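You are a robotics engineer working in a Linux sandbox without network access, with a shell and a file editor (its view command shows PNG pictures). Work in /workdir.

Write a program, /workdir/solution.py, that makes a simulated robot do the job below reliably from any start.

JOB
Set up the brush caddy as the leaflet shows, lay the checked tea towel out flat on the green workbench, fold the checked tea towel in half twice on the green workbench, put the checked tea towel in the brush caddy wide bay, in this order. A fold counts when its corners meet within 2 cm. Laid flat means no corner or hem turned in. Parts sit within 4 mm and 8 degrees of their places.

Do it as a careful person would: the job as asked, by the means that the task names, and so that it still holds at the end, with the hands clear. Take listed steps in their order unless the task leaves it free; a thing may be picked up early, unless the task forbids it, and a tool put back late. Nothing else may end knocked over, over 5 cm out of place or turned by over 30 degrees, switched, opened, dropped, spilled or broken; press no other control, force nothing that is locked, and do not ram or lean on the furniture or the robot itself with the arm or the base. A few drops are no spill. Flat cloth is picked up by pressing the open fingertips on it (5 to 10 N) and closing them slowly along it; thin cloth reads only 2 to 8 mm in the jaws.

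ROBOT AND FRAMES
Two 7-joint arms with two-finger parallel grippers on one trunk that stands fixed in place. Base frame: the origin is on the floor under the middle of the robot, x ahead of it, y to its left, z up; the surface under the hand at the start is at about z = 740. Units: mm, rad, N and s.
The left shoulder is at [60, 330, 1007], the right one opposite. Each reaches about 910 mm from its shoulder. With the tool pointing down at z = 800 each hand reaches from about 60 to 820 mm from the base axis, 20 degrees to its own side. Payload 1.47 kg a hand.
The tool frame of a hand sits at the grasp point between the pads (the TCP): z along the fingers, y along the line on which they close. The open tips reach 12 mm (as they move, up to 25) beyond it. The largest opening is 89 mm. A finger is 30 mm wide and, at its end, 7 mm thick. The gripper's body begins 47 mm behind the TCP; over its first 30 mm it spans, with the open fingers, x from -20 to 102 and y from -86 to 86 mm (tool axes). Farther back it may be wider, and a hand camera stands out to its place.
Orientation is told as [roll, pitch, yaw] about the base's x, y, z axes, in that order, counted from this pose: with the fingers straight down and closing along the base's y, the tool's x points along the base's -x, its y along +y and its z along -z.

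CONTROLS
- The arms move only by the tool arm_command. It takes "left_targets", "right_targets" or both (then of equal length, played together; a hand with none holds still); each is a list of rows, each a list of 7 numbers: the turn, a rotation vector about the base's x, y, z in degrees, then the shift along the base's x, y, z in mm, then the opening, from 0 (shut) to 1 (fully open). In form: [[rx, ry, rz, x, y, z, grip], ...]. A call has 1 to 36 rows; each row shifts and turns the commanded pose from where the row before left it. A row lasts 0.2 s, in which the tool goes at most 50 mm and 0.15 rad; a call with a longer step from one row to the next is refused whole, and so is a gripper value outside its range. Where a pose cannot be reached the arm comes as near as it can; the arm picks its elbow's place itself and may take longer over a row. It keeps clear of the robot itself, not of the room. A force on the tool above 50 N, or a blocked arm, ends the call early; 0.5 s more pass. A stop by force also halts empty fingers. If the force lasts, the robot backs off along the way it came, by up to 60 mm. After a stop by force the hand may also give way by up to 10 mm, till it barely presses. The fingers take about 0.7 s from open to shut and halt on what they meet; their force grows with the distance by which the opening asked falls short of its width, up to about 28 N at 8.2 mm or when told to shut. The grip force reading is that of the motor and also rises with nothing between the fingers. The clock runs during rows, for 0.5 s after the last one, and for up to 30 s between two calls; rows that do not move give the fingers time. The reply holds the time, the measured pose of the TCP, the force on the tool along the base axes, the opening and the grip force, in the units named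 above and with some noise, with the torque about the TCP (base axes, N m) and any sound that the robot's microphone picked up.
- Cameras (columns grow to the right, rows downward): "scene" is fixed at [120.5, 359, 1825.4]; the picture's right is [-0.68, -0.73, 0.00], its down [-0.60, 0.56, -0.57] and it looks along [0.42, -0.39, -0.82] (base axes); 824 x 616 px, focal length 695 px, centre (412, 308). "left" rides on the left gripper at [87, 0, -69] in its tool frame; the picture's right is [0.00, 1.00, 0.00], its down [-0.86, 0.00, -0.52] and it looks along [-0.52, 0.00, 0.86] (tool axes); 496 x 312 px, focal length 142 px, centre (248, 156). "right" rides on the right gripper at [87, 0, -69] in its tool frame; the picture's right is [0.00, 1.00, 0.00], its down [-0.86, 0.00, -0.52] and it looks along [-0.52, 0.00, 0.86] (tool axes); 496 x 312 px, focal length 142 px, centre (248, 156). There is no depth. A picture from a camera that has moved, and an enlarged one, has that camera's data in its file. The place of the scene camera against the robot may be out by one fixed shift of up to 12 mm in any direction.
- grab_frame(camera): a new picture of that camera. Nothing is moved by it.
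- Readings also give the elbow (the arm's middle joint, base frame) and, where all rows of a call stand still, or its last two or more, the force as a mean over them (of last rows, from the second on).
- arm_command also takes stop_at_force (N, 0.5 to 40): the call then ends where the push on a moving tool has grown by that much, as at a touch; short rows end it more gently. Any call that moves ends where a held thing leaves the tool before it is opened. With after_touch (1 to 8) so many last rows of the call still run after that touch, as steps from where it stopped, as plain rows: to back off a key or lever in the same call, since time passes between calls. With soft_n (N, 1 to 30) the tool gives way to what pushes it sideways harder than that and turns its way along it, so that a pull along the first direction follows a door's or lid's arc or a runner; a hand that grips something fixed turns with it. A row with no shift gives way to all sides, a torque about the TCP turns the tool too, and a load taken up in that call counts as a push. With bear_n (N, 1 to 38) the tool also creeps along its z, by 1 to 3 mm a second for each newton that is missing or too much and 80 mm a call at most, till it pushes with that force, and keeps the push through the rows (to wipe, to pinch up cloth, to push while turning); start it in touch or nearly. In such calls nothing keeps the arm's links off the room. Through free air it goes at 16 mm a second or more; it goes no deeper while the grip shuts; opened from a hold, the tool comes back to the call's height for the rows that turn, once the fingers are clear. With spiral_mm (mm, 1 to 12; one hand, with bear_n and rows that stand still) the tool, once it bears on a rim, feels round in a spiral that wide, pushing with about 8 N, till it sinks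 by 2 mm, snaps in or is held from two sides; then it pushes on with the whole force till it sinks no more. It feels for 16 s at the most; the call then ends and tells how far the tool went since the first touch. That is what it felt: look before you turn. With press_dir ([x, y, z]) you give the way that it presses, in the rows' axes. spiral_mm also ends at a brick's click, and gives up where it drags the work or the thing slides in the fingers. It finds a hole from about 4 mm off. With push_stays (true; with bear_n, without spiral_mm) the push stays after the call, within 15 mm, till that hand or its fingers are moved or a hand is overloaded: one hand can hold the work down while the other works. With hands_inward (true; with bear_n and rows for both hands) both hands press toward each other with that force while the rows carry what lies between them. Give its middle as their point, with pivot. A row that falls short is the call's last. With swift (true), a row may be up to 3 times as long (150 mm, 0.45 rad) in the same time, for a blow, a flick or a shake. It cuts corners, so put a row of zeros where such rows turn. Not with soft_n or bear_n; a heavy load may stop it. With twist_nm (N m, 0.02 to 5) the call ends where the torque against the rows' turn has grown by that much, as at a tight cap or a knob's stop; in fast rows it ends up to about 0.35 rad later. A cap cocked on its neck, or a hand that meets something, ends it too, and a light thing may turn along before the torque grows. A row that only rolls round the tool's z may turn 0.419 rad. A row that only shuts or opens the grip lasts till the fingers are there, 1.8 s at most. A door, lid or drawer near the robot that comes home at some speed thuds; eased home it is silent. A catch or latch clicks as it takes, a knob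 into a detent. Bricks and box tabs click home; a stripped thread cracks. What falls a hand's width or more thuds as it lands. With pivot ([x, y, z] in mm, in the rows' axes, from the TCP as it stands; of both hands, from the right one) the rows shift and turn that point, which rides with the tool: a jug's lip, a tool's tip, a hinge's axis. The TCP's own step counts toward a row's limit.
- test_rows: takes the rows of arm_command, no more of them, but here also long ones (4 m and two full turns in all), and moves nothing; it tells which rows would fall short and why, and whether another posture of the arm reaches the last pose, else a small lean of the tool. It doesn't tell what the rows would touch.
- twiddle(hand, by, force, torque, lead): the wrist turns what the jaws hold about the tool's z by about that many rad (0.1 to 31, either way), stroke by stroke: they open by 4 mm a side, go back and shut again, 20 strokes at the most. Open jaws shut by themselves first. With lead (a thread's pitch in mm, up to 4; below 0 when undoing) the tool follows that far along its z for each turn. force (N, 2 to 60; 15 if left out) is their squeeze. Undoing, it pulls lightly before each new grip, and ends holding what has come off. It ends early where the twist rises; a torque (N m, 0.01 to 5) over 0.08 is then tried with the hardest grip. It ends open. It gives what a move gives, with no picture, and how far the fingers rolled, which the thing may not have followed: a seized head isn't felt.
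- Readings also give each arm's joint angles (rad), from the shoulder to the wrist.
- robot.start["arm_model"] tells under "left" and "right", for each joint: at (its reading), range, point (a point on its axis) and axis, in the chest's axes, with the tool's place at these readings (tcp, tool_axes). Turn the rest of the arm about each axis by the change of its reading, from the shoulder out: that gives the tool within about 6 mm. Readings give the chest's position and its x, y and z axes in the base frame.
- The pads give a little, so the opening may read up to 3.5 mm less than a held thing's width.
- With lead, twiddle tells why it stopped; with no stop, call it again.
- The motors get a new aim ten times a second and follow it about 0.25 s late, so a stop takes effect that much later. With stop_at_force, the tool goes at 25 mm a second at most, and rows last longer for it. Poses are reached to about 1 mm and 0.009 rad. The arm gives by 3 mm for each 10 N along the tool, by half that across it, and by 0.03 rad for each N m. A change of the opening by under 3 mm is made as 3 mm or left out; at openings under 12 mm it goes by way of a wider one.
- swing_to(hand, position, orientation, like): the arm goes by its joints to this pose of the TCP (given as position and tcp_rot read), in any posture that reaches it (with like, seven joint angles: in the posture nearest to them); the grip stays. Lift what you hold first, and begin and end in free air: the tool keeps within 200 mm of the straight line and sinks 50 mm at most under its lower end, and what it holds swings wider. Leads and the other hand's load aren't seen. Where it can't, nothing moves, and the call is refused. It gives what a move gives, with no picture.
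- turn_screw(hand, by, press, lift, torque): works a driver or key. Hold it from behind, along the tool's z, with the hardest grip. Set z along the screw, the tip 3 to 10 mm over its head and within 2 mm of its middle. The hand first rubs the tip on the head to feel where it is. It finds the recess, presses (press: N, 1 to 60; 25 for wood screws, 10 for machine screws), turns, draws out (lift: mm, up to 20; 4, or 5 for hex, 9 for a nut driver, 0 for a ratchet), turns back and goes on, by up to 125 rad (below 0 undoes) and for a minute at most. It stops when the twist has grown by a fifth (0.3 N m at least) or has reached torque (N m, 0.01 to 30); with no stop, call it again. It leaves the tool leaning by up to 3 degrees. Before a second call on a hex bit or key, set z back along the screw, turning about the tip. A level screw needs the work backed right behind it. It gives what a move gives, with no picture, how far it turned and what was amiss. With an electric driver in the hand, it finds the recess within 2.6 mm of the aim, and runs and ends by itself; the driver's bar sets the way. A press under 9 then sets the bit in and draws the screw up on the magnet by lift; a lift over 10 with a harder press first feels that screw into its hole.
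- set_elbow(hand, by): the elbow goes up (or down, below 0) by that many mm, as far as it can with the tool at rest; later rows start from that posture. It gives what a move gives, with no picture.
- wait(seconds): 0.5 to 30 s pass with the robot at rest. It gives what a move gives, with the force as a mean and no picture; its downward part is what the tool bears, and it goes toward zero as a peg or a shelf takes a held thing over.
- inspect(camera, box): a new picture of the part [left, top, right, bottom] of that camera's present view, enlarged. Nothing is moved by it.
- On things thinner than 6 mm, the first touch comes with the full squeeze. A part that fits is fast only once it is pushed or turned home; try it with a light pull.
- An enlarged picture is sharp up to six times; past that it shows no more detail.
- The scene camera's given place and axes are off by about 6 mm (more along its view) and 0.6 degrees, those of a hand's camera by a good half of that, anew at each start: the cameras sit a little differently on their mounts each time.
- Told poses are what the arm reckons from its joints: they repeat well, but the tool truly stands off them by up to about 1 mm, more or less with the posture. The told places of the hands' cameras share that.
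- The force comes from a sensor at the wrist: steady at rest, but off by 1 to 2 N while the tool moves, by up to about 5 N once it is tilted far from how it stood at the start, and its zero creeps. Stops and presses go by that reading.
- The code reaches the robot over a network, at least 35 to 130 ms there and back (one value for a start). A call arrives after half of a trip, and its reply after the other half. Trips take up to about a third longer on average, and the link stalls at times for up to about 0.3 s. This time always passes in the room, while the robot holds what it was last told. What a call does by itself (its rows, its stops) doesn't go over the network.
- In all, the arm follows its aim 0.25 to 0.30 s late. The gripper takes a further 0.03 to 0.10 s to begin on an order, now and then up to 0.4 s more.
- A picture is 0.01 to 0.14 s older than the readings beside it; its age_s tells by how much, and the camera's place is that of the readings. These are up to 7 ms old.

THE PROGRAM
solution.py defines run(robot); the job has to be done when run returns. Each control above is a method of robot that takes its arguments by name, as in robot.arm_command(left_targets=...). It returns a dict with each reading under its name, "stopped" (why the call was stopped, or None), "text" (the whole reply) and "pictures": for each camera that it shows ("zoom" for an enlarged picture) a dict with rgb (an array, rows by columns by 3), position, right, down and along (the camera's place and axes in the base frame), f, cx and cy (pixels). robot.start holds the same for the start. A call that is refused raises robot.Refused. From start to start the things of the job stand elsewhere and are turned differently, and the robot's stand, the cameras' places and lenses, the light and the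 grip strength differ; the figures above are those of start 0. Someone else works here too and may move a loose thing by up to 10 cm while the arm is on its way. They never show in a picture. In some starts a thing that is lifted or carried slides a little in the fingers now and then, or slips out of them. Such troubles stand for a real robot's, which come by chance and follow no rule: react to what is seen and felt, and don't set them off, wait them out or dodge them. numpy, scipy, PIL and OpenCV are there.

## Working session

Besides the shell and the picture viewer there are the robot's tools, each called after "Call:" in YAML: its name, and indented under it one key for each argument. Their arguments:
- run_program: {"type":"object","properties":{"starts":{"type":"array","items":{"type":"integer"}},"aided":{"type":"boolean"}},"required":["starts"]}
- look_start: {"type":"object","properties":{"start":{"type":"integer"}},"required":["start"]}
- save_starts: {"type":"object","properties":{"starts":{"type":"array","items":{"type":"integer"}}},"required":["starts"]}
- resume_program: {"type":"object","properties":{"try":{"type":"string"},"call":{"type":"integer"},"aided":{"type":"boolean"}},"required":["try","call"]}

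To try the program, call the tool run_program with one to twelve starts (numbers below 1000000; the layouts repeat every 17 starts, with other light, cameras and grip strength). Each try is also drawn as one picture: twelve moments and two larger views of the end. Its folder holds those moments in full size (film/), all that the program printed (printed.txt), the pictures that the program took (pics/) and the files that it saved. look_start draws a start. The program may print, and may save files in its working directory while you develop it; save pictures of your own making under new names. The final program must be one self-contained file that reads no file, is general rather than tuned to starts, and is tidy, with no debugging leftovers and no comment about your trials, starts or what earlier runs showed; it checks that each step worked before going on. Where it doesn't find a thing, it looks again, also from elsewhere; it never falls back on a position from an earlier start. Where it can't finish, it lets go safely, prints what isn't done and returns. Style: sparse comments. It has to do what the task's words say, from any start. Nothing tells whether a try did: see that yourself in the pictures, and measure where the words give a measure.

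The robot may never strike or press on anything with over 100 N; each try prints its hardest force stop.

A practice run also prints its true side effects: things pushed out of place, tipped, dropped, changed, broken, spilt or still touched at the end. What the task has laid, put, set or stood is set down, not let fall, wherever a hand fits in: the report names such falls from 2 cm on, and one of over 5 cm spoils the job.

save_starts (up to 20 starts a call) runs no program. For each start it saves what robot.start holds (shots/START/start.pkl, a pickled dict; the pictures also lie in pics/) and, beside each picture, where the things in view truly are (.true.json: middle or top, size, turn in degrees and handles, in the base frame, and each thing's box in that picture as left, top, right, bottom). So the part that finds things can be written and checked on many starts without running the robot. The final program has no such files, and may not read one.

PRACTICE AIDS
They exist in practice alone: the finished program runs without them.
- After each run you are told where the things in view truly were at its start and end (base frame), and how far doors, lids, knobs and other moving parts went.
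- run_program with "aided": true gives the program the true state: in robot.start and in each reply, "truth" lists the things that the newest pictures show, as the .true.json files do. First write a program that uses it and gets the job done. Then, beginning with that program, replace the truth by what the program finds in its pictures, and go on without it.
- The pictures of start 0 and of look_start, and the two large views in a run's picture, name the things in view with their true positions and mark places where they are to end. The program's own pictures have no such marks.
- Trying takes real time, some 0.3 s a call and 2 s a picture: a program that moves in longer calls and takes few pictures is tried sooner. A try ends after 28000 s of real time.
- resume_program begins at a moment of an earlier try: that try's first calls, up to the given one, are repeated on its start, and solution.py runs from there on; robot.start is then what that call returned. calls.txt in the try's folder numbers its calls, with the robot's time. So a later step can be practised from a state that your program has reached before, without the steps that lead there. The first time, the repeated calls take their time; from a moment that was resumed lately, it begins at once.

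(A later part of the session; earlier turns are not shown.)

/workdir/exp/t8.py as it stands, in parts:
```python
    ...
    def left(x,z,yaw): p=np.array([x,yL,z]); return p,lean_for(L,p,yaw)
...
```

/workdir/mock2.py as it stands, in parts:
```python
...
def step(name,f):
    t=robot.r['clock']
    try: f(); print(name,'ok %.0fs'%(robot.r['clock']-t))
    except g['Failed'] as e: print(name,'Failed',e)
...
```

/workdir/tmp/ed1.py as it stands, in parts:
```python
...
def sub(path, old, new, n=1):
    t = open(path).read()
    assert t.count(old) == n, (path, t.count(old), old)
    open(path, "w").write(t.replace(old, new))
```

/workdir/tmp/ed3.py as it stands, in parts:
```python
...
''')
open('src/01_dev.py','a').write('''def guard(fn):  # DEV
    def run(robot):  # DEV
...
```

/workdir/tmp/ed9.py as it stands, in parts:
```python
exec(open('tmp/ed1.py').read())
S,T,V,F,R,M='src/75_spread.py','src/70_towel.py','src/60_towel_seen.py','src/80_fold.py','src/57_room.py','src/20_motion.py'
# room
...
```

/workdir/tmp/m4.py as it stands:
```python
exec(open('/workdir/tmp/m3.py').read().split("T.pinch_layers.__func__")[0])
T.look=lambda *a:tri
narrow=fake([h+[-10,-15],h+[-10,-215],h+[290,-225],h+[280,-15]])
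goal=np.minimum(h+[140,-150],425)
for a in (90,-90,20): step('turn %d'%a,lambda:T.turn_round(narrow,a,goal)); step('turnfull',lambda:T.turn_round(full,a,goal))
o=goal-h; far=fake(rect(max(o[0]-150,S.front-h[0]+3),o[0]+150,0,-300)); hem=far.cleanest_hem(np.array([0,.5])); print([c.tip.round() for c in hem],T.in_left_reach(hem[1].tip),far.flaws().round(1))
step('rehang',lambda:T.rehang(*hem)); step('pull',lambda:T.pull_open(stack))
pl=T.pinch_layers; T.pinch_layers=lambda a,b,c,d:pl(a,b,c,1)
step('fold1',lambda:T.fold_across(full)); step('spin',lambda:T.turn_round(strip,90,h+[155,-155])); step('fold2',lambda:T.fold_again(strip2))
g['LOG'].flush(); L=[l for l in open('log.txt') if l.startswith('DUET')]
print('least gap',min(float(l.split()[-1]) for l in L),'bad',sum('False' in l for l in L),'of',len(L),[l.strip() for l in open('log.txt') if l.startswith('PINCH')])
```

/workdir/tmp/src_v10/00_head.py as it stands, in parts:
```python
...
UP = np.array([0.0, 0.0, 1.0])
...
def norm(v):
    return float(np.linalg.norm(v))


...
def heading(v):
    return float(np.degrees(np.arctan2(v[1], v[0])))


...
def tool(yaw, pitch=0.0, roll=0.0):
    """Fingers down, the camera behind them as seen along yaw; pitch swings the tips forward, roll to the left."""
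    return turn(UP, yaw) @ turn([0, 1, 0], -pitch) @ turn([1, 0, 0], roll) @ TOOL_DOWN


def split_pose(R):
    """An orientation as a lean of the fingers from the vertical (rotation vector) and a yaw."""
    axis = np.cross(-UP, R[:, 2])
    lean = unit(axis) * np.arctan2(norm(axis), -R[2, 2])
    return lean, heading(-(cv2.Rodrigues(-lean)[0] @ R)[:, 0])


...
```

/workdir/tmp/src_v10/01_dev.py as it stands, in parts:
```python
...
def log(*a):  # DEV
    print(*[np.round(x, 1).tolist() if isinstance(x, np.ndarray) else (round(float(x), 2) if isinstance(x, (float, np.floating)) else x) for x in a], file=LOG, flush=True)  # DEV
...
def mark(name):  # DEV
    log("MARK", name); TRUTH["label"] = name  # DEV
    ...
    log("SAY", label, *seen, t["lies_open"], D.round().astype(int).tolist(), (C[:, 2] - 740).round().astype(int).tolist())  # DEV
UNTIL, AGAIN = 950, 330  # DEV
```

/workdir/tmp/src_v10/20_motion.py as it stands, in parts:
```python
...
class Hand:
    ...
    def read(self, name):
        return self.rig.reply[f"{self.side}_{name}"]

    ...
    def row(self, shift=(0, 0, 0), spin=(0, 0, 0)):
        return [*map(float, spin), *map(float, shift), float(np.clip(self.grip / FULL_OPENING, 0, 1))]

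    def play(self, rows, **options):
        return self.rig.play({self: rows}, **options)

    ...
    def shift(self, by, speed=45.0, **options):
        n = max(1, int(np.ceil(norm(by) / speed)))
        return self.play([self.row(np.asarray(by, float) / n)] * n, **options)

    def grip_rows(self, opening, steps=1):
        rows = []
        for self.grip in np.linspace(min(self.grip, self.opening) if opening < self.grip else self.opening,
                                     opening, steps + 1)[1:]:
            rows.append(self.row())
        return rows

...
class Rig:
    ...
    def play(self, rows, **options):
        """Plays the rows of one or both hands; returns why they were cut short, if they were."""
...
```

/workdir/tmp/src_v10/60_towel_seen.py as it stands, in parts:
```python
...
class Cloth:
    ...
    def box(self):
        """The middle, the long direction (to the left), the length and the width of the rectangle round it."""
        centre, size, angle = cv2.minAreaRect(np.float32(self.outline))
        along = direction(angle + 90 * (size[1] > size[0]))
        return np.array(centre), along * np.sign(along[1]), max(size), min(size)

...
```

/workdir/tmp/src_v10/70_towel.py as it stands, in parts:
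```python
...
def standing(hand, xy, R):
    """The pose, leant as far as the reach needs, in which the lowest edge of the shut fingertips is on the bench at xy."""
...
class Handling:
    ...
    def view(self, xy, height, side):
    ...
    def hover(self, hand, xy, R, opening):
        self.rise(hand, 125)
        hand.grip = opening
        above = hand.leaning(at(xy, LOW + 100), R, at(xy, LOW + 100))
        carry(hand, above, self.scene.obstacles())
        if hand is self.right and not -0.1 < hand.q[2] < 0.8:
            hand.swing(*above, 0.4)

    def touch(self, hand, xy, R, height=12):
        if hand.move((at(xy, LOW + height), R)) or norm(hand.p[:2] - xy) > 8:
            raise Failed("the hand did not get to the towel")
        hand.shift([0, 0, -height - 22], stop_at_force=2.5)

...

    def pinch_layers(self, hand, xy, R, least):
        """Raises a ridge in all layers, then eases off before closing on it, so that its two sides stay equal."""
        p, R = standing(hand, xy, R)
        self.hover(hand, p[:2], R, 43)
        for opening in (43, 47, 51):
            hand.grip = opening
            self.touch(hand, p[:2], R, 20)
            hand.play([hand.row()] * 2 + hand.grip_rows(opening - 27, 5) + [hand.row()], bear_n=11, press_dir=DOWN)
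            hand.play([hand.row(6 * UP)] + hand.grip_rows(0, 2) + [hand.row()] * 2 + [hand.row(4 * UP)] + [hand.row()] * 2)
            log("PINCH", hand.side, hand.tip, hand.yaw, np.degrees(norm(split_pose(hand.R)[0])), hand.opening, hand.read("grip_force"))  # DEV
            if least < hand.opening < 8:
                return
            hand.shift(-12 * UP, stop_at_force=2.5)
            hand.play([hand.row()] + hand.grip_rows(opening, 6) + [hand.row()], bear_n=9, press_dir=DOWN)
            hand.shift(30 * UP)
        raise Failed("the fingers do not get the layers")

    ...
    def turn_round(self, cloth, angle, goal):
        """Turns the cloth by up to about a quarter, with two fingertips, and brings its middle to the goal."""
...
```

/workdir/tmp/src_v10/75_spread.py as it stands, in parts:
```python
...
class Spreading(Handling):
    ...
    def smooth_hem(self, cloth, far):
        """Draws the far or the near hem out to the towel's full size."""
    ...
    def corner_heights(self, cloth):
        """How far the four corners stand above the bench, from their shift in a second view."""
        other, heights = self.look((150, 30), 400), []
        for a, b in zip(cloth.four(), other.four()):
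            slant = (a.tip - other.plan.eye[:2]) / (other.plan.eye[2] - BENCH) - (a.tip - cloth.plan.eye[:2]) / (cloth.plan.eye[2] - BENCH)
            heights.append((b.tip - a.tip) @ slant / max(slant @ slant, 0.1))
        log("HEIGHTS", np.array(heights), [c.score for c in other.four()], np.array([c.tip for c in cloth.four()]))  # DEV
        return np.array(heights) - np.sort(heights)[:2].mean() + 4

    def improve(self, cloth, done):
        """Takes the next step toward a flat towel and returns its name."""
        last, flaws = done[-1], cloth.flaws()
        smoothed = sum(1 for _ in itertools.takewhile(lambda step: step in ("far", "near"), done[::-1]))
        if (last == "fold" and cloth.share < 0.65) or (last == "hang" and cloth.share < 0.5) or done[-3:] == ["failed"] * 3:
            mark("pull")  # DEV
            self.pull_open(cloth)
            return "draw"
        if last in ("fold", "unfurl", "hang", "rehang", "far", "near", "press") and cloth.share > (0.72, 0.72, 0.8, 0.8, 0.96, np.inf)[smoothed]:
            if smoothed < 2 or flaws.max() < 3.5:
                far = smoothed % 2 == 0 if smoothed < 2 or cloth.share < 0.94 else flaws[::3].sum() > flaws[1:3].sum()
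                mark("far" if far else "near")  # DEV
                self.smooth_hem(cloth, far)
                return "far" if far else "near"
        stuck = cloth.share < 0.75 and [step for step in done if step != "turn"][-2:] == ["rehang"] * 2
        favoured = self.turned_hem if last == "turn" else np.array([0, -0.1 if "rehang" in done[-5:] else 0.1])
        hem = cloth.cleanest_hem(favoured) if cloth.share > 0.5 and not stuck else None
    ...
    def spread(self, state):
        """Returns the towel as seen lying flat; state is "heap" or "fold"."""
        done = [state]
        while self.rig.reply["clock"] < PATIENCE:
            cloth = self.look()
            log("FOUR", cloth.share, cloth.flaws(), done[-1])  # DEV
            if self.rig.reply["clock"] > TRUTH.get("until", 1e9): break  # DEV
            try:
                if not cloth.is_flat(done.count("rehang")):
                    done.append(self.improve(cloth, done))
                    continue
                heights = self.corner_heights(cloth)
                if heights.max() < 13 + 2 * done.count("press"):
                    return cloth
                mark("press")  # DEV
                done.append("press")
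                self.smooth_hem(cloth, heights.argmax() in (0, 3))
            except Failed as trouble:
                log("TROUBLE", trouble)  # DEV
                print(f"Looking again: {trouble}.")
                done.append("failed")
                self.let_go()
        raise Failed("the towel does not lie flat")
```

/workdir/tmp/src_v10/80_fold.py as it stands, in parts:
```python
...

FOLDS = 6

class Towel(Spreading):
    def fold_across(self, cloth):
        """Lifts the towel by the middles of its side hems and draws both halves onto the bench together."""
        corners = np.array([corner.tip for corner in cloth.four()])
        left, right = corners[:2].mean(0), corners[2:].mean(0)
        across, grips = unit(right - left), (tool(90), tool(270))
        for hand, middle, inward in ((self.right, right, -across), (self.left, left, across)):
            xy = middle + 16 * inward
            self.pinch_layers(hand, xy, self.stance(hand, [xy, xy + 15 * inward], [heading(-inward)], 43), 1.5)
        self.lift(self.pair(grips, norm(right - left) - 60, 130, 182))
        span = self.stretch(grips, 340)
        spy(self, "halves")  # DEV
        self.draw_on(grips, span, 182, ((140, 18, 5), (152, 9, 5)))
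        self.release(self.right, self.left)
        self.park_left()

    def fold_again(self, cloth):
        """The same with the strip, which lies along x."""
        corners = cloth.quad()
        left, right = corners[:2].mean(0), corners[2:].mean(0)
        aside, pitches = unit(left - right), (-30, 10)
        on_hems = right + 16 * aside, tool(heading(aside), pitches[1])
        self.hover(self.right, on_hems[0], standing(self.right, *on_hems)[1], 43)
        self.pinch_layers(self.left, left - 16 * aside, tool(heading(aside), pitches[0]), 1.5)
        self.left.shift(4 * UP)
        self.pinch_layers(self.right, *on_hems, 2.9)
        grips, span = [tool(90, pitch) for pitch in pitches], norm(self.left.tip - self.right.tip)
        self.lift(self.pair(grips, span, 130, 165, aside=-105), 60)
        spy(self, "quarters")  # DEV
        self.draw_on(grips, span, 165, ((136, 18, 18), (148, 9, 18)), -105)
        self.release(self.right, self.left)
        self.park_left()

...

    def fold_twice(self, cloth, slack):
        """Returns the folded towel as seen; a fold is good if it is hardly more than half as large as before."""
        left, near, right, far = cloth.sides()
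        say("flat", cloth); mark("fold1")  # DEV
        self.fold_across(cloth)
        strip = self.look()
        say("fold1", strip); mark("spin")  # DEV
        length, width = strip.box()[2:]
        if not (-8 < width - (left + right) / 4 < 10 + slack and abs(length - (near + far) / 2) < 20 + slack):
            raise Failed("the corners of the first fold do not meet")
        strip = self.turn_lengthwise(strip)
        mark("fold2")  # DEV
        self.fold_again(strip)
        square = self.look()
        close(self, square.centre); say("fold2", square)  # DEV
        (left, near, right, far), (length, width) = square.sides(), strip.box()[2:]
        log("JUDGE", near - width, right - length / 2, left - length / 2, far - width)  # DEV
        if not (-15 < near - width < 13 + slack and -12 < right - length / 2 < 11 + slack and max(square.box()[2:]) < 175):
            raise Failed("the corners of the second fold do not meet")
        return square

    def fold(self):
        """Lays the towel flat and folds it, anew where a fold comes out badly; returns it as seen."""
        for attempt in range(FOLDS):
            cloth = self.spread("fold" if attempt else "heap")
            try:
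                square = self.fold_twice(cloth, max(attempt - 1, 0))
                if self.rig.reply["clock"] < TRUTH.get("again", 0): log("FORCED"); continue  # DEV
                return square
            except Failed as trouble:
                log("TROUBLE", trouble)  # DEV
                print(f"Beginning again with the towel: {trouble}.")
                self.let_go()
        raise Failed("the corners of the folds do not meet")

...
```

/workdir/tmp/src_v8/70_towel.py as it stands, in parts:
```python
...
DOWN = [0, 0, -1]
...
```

```bash
cd /workdir && python3 - <<'EOF'
exec(open('tmp/ed1.py').read())
p='src/70_towel.py'
sub(p,'''    def pinch_layers(self, hand, xy, R, least):
        """Raises a ridge in all layers, then eases off before closing on it, so that its two sides stay equal."""
        p, R = standing(hand, xy, R)
        self.hover(hand, p[:2], R, 43)
        for opening in (43, 47, 51):
            hand.grip = opening
            self.touch(hand, p[:2], R, 20)
            hand.play([hand.row()] * 2 + hand.grip_rows(opening - 27, 5) + [hand.row()], bear_n=11, press_dir=DOWN)
            hand.play([hand.row(6 * UP)] + hand.grip_rows(0, 2) + [hand.row()] * 2 + [hand.row(4 * UP)] + [hand.row()] * 2)
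            log("PINCH", hand.side, hand.tip, hand.yaw, np.degrees(norm(split_pose(hand.R)[0])), hand.opening, hand.read("grip_force"))  # DEV
            if least < hand.opening < 8:
                return
''','''    def pinch_layers(self, hand, xy, R, opening, ease, least=1.5):
        """Raises a ridge in all layers, then eases off before closing on it, so that its two sides stay equal."""
        p, R = standing(hand, xy, R)
        self.hover(hand, p[:2], R, opening)
        for _ in range(3):
            self.touch(hand, p[:2], R, 20)
            hand.play([hand.row()] * 2 + hand.grip_rows(16.5, round(opening / 9)) + [hand.row()], bear_n=11, press_dir=DOWN)
            hand.shift(ease * UP)
            hand.play(hand.grip_rows(0, 2) + [hand.row()] * 2 + [hand.row(4 * UP)] + [hand.row()] * 3)
            log("PINCH", hand.side, hand.tip, hand.yaw, np.degrees(norm(split_pose(hand.R)[0])), hand.opening, hand.read("grip_force"))  # DEV
            if hand.opening > least:
                return
''')
sub(p,'''            hand.shift(-12 * UP, stop_at_force=2.5)
''','''            hand.shift(-(ease + 6) * UP, stop_at_force=2.5)
''')
p='src/80_fold.py'
sub(p,'FOLDS = 6','FOLDS = 10')
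sub(p,'[heading(-inward)], 43), 1.5)','[heading(-inward)], 43), 43, 6)')
sub(p,'''standing(self.right, *on_hems)[1], 43)
        self.pinch_layers(self.left, left - 16 * aside, tool(heading(aside), pitches[0]), 1.5)
        self.left.shift(4 * UP)
        self.pinch_layers(self.right, *on_hems, 2.9)
''','''standing(self.right, *on_hems)[1], 55)
        self.pinch_layers(self.left, left - 16 * aside, tool(heading(aside), pitches[0]), 55, 10)
        self.pinch_layers(self.right, *on_hems, 55, 10, least=2.9)
''')
sub(p,'def fold_twice(self, cloth, slack):','def fold_twice(self, cloth):')
sub(p,'< 10 + slack and abs(length - (near + far) / 2) < 20 + slack):','< 10 and abs(length - (near + far) / 2) < 20):')
sub(p,'''        if not (-15 < near - width < 13 + slack and -12 < right - length / 2 < 11 + slack and max(square.box()[2:]) < 175):
''','''        if np.hypot(near - width, right - length / 2 + 2) > 13.5 or abs(left - length / 2) > 18 or max(square.box()[2:]) > 172:
''')
sub(p,'square = self.fold_twice(cloth, max(attempt - 1, 0))','square = self.fold_twice(cloth)')
p='src/75_spread.py'
sub(p,'''        """How far the four corners stand above the bench, from their shift in a second view."""''','''        """How far each of the four corners stands up, from its shift in a second view."""''')
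sub(p,'max(slant @ slant, 0.1))','max(slant @ slant, 0.1) if b.score > -0.5 else 0)')
sub(p,'return np.array(heights) - np.sort(heights)[:2].mean() + 4','return np.array(heights) - np.median(heights)')
sub(p,'"far", "near", "press") and','"far", "near", "spin") and')
sub(p,'''                heights = self.corner_heights(cloth)
                if heights.max() < 13 + 2 * done.count("press"):
                    return cloth
                mark("press")  # DEV
                done.append("press")
                self.smooth_hem(cloth, heights.argmax() in (0, 3))
''','''                heights = self.corner_heights(cloth) - 3 * done.count("spin")
                if heights[1:3].max() < 7.5 and heights.max() < 17:
                    return cloth
                # The far corners end up between the layers, which hold a curled one down.
                mark("curl")  # DEV
                done.append("spin")
                self.turn_round(cloth, 90 if heights.argmax() > 1 else -90, self.home + [150, -150])
''')
sub('src/01_dev.py','UNTIL, AGAIN = 950, 330','UNTIL, AGAIN = 1050, 560')
EOF
python3 build.py; sed -i 's/T.pinch_layers=lambda a,b,c,d:pl(a,b,c,1)/T.pinch_layers=lambda a,b,c,d,e,least=1:pl(a,b,c,d,e,1)/' tmp/m4.py; cat >> tmp/m4.py <<'EOF'
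for a in (90,-90): step('curl',lambda:T.turn_round(full,a,h+[150,-150]))
EOF
for s in 81 87 85; do python3 mock2.py $s tmp/m4.py 2>&1 | cut -c1-250 | tail -12; done
```

```text
2614 lines
turnfull ok 20s
turn 20 ok 18s
turnfull ok 19s
[array([ 575., -545.]), array([ 575., -245.])] True [0.2 0.2 0.2 0.2]
rehang ok 44s
pull ok 19s
fold1 ok 38s
spin ok 20s
fold2 ok 37s
least gap 26.12 bad 0 of 42 ['PINCH right [553.0, -521.0, 742.5] 89.98 0.0 2.0 0.1', 'PINCH left [553.0, -285.6, 744.5] 90.01 24.0 2.0 0.1', 'PINCH right [383.0, -456.0, 742.5] 90.0 0.0 2.0 0.1', 'PINCH right [477.5, -529.0, 752.5] -90.0 0.0 2.0 0.1'
curl ok 21s
curl ok 18s
turnfull ok 20s
turn 20 ok 19s
turnfull ok 19s
[array([ 552., -545.]), array([ 552., -245.])] True [0.2 0.2 0.2 0.2]
rehang ok 44s
pull ok 19s
fold1 ok 38s
spin ok 20s
fold2 ok 37s
least gap 26.12 bad 0 of 44 ['PINCH right [530.0, -521.0, 742.5] 89.98 0.0 2.0 0.2', 'PINCH left [530.0, -283.3, 743.7] 90.01 18.0 2.0 0.0', 'PINCH right [320.0, -445.3, 742.8] 90.0 9.0 2.0 0.2', 'PINCH right [414.5, -529.0, 752.5] -90.0 0.0 2.0 0.2'
curl ok 21s
curl ok 18s
turnfull ok 20s
turn 20 ok 19s
turnfull ok 19s
[array([ 575., -545.]), array([ 575., -245.])] True [0.2 0.2 0.2 0.2]
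rehang ok 44s
pull ok 19s
fold1 ok 38s
spin ok 20s
fold2 ok 37s
least gap 26.12 bad 0 of 43 ['PINCH right [553.0, -521.0, 742.5] 89.98 0.0 2.0 0.1', 'PINCH left [553.0, -285.6, 744.5] 90.01 24.0 2.0 0.1', 'PINCH right [343.0, -456.0, 742.5] 90.0 0.0 2.0 0.1', 'PINCH right [437.5, -529.0, 752.5] -90.0 0.0 2.0 0.1'
curl ok 21s
curl ok 18s
```

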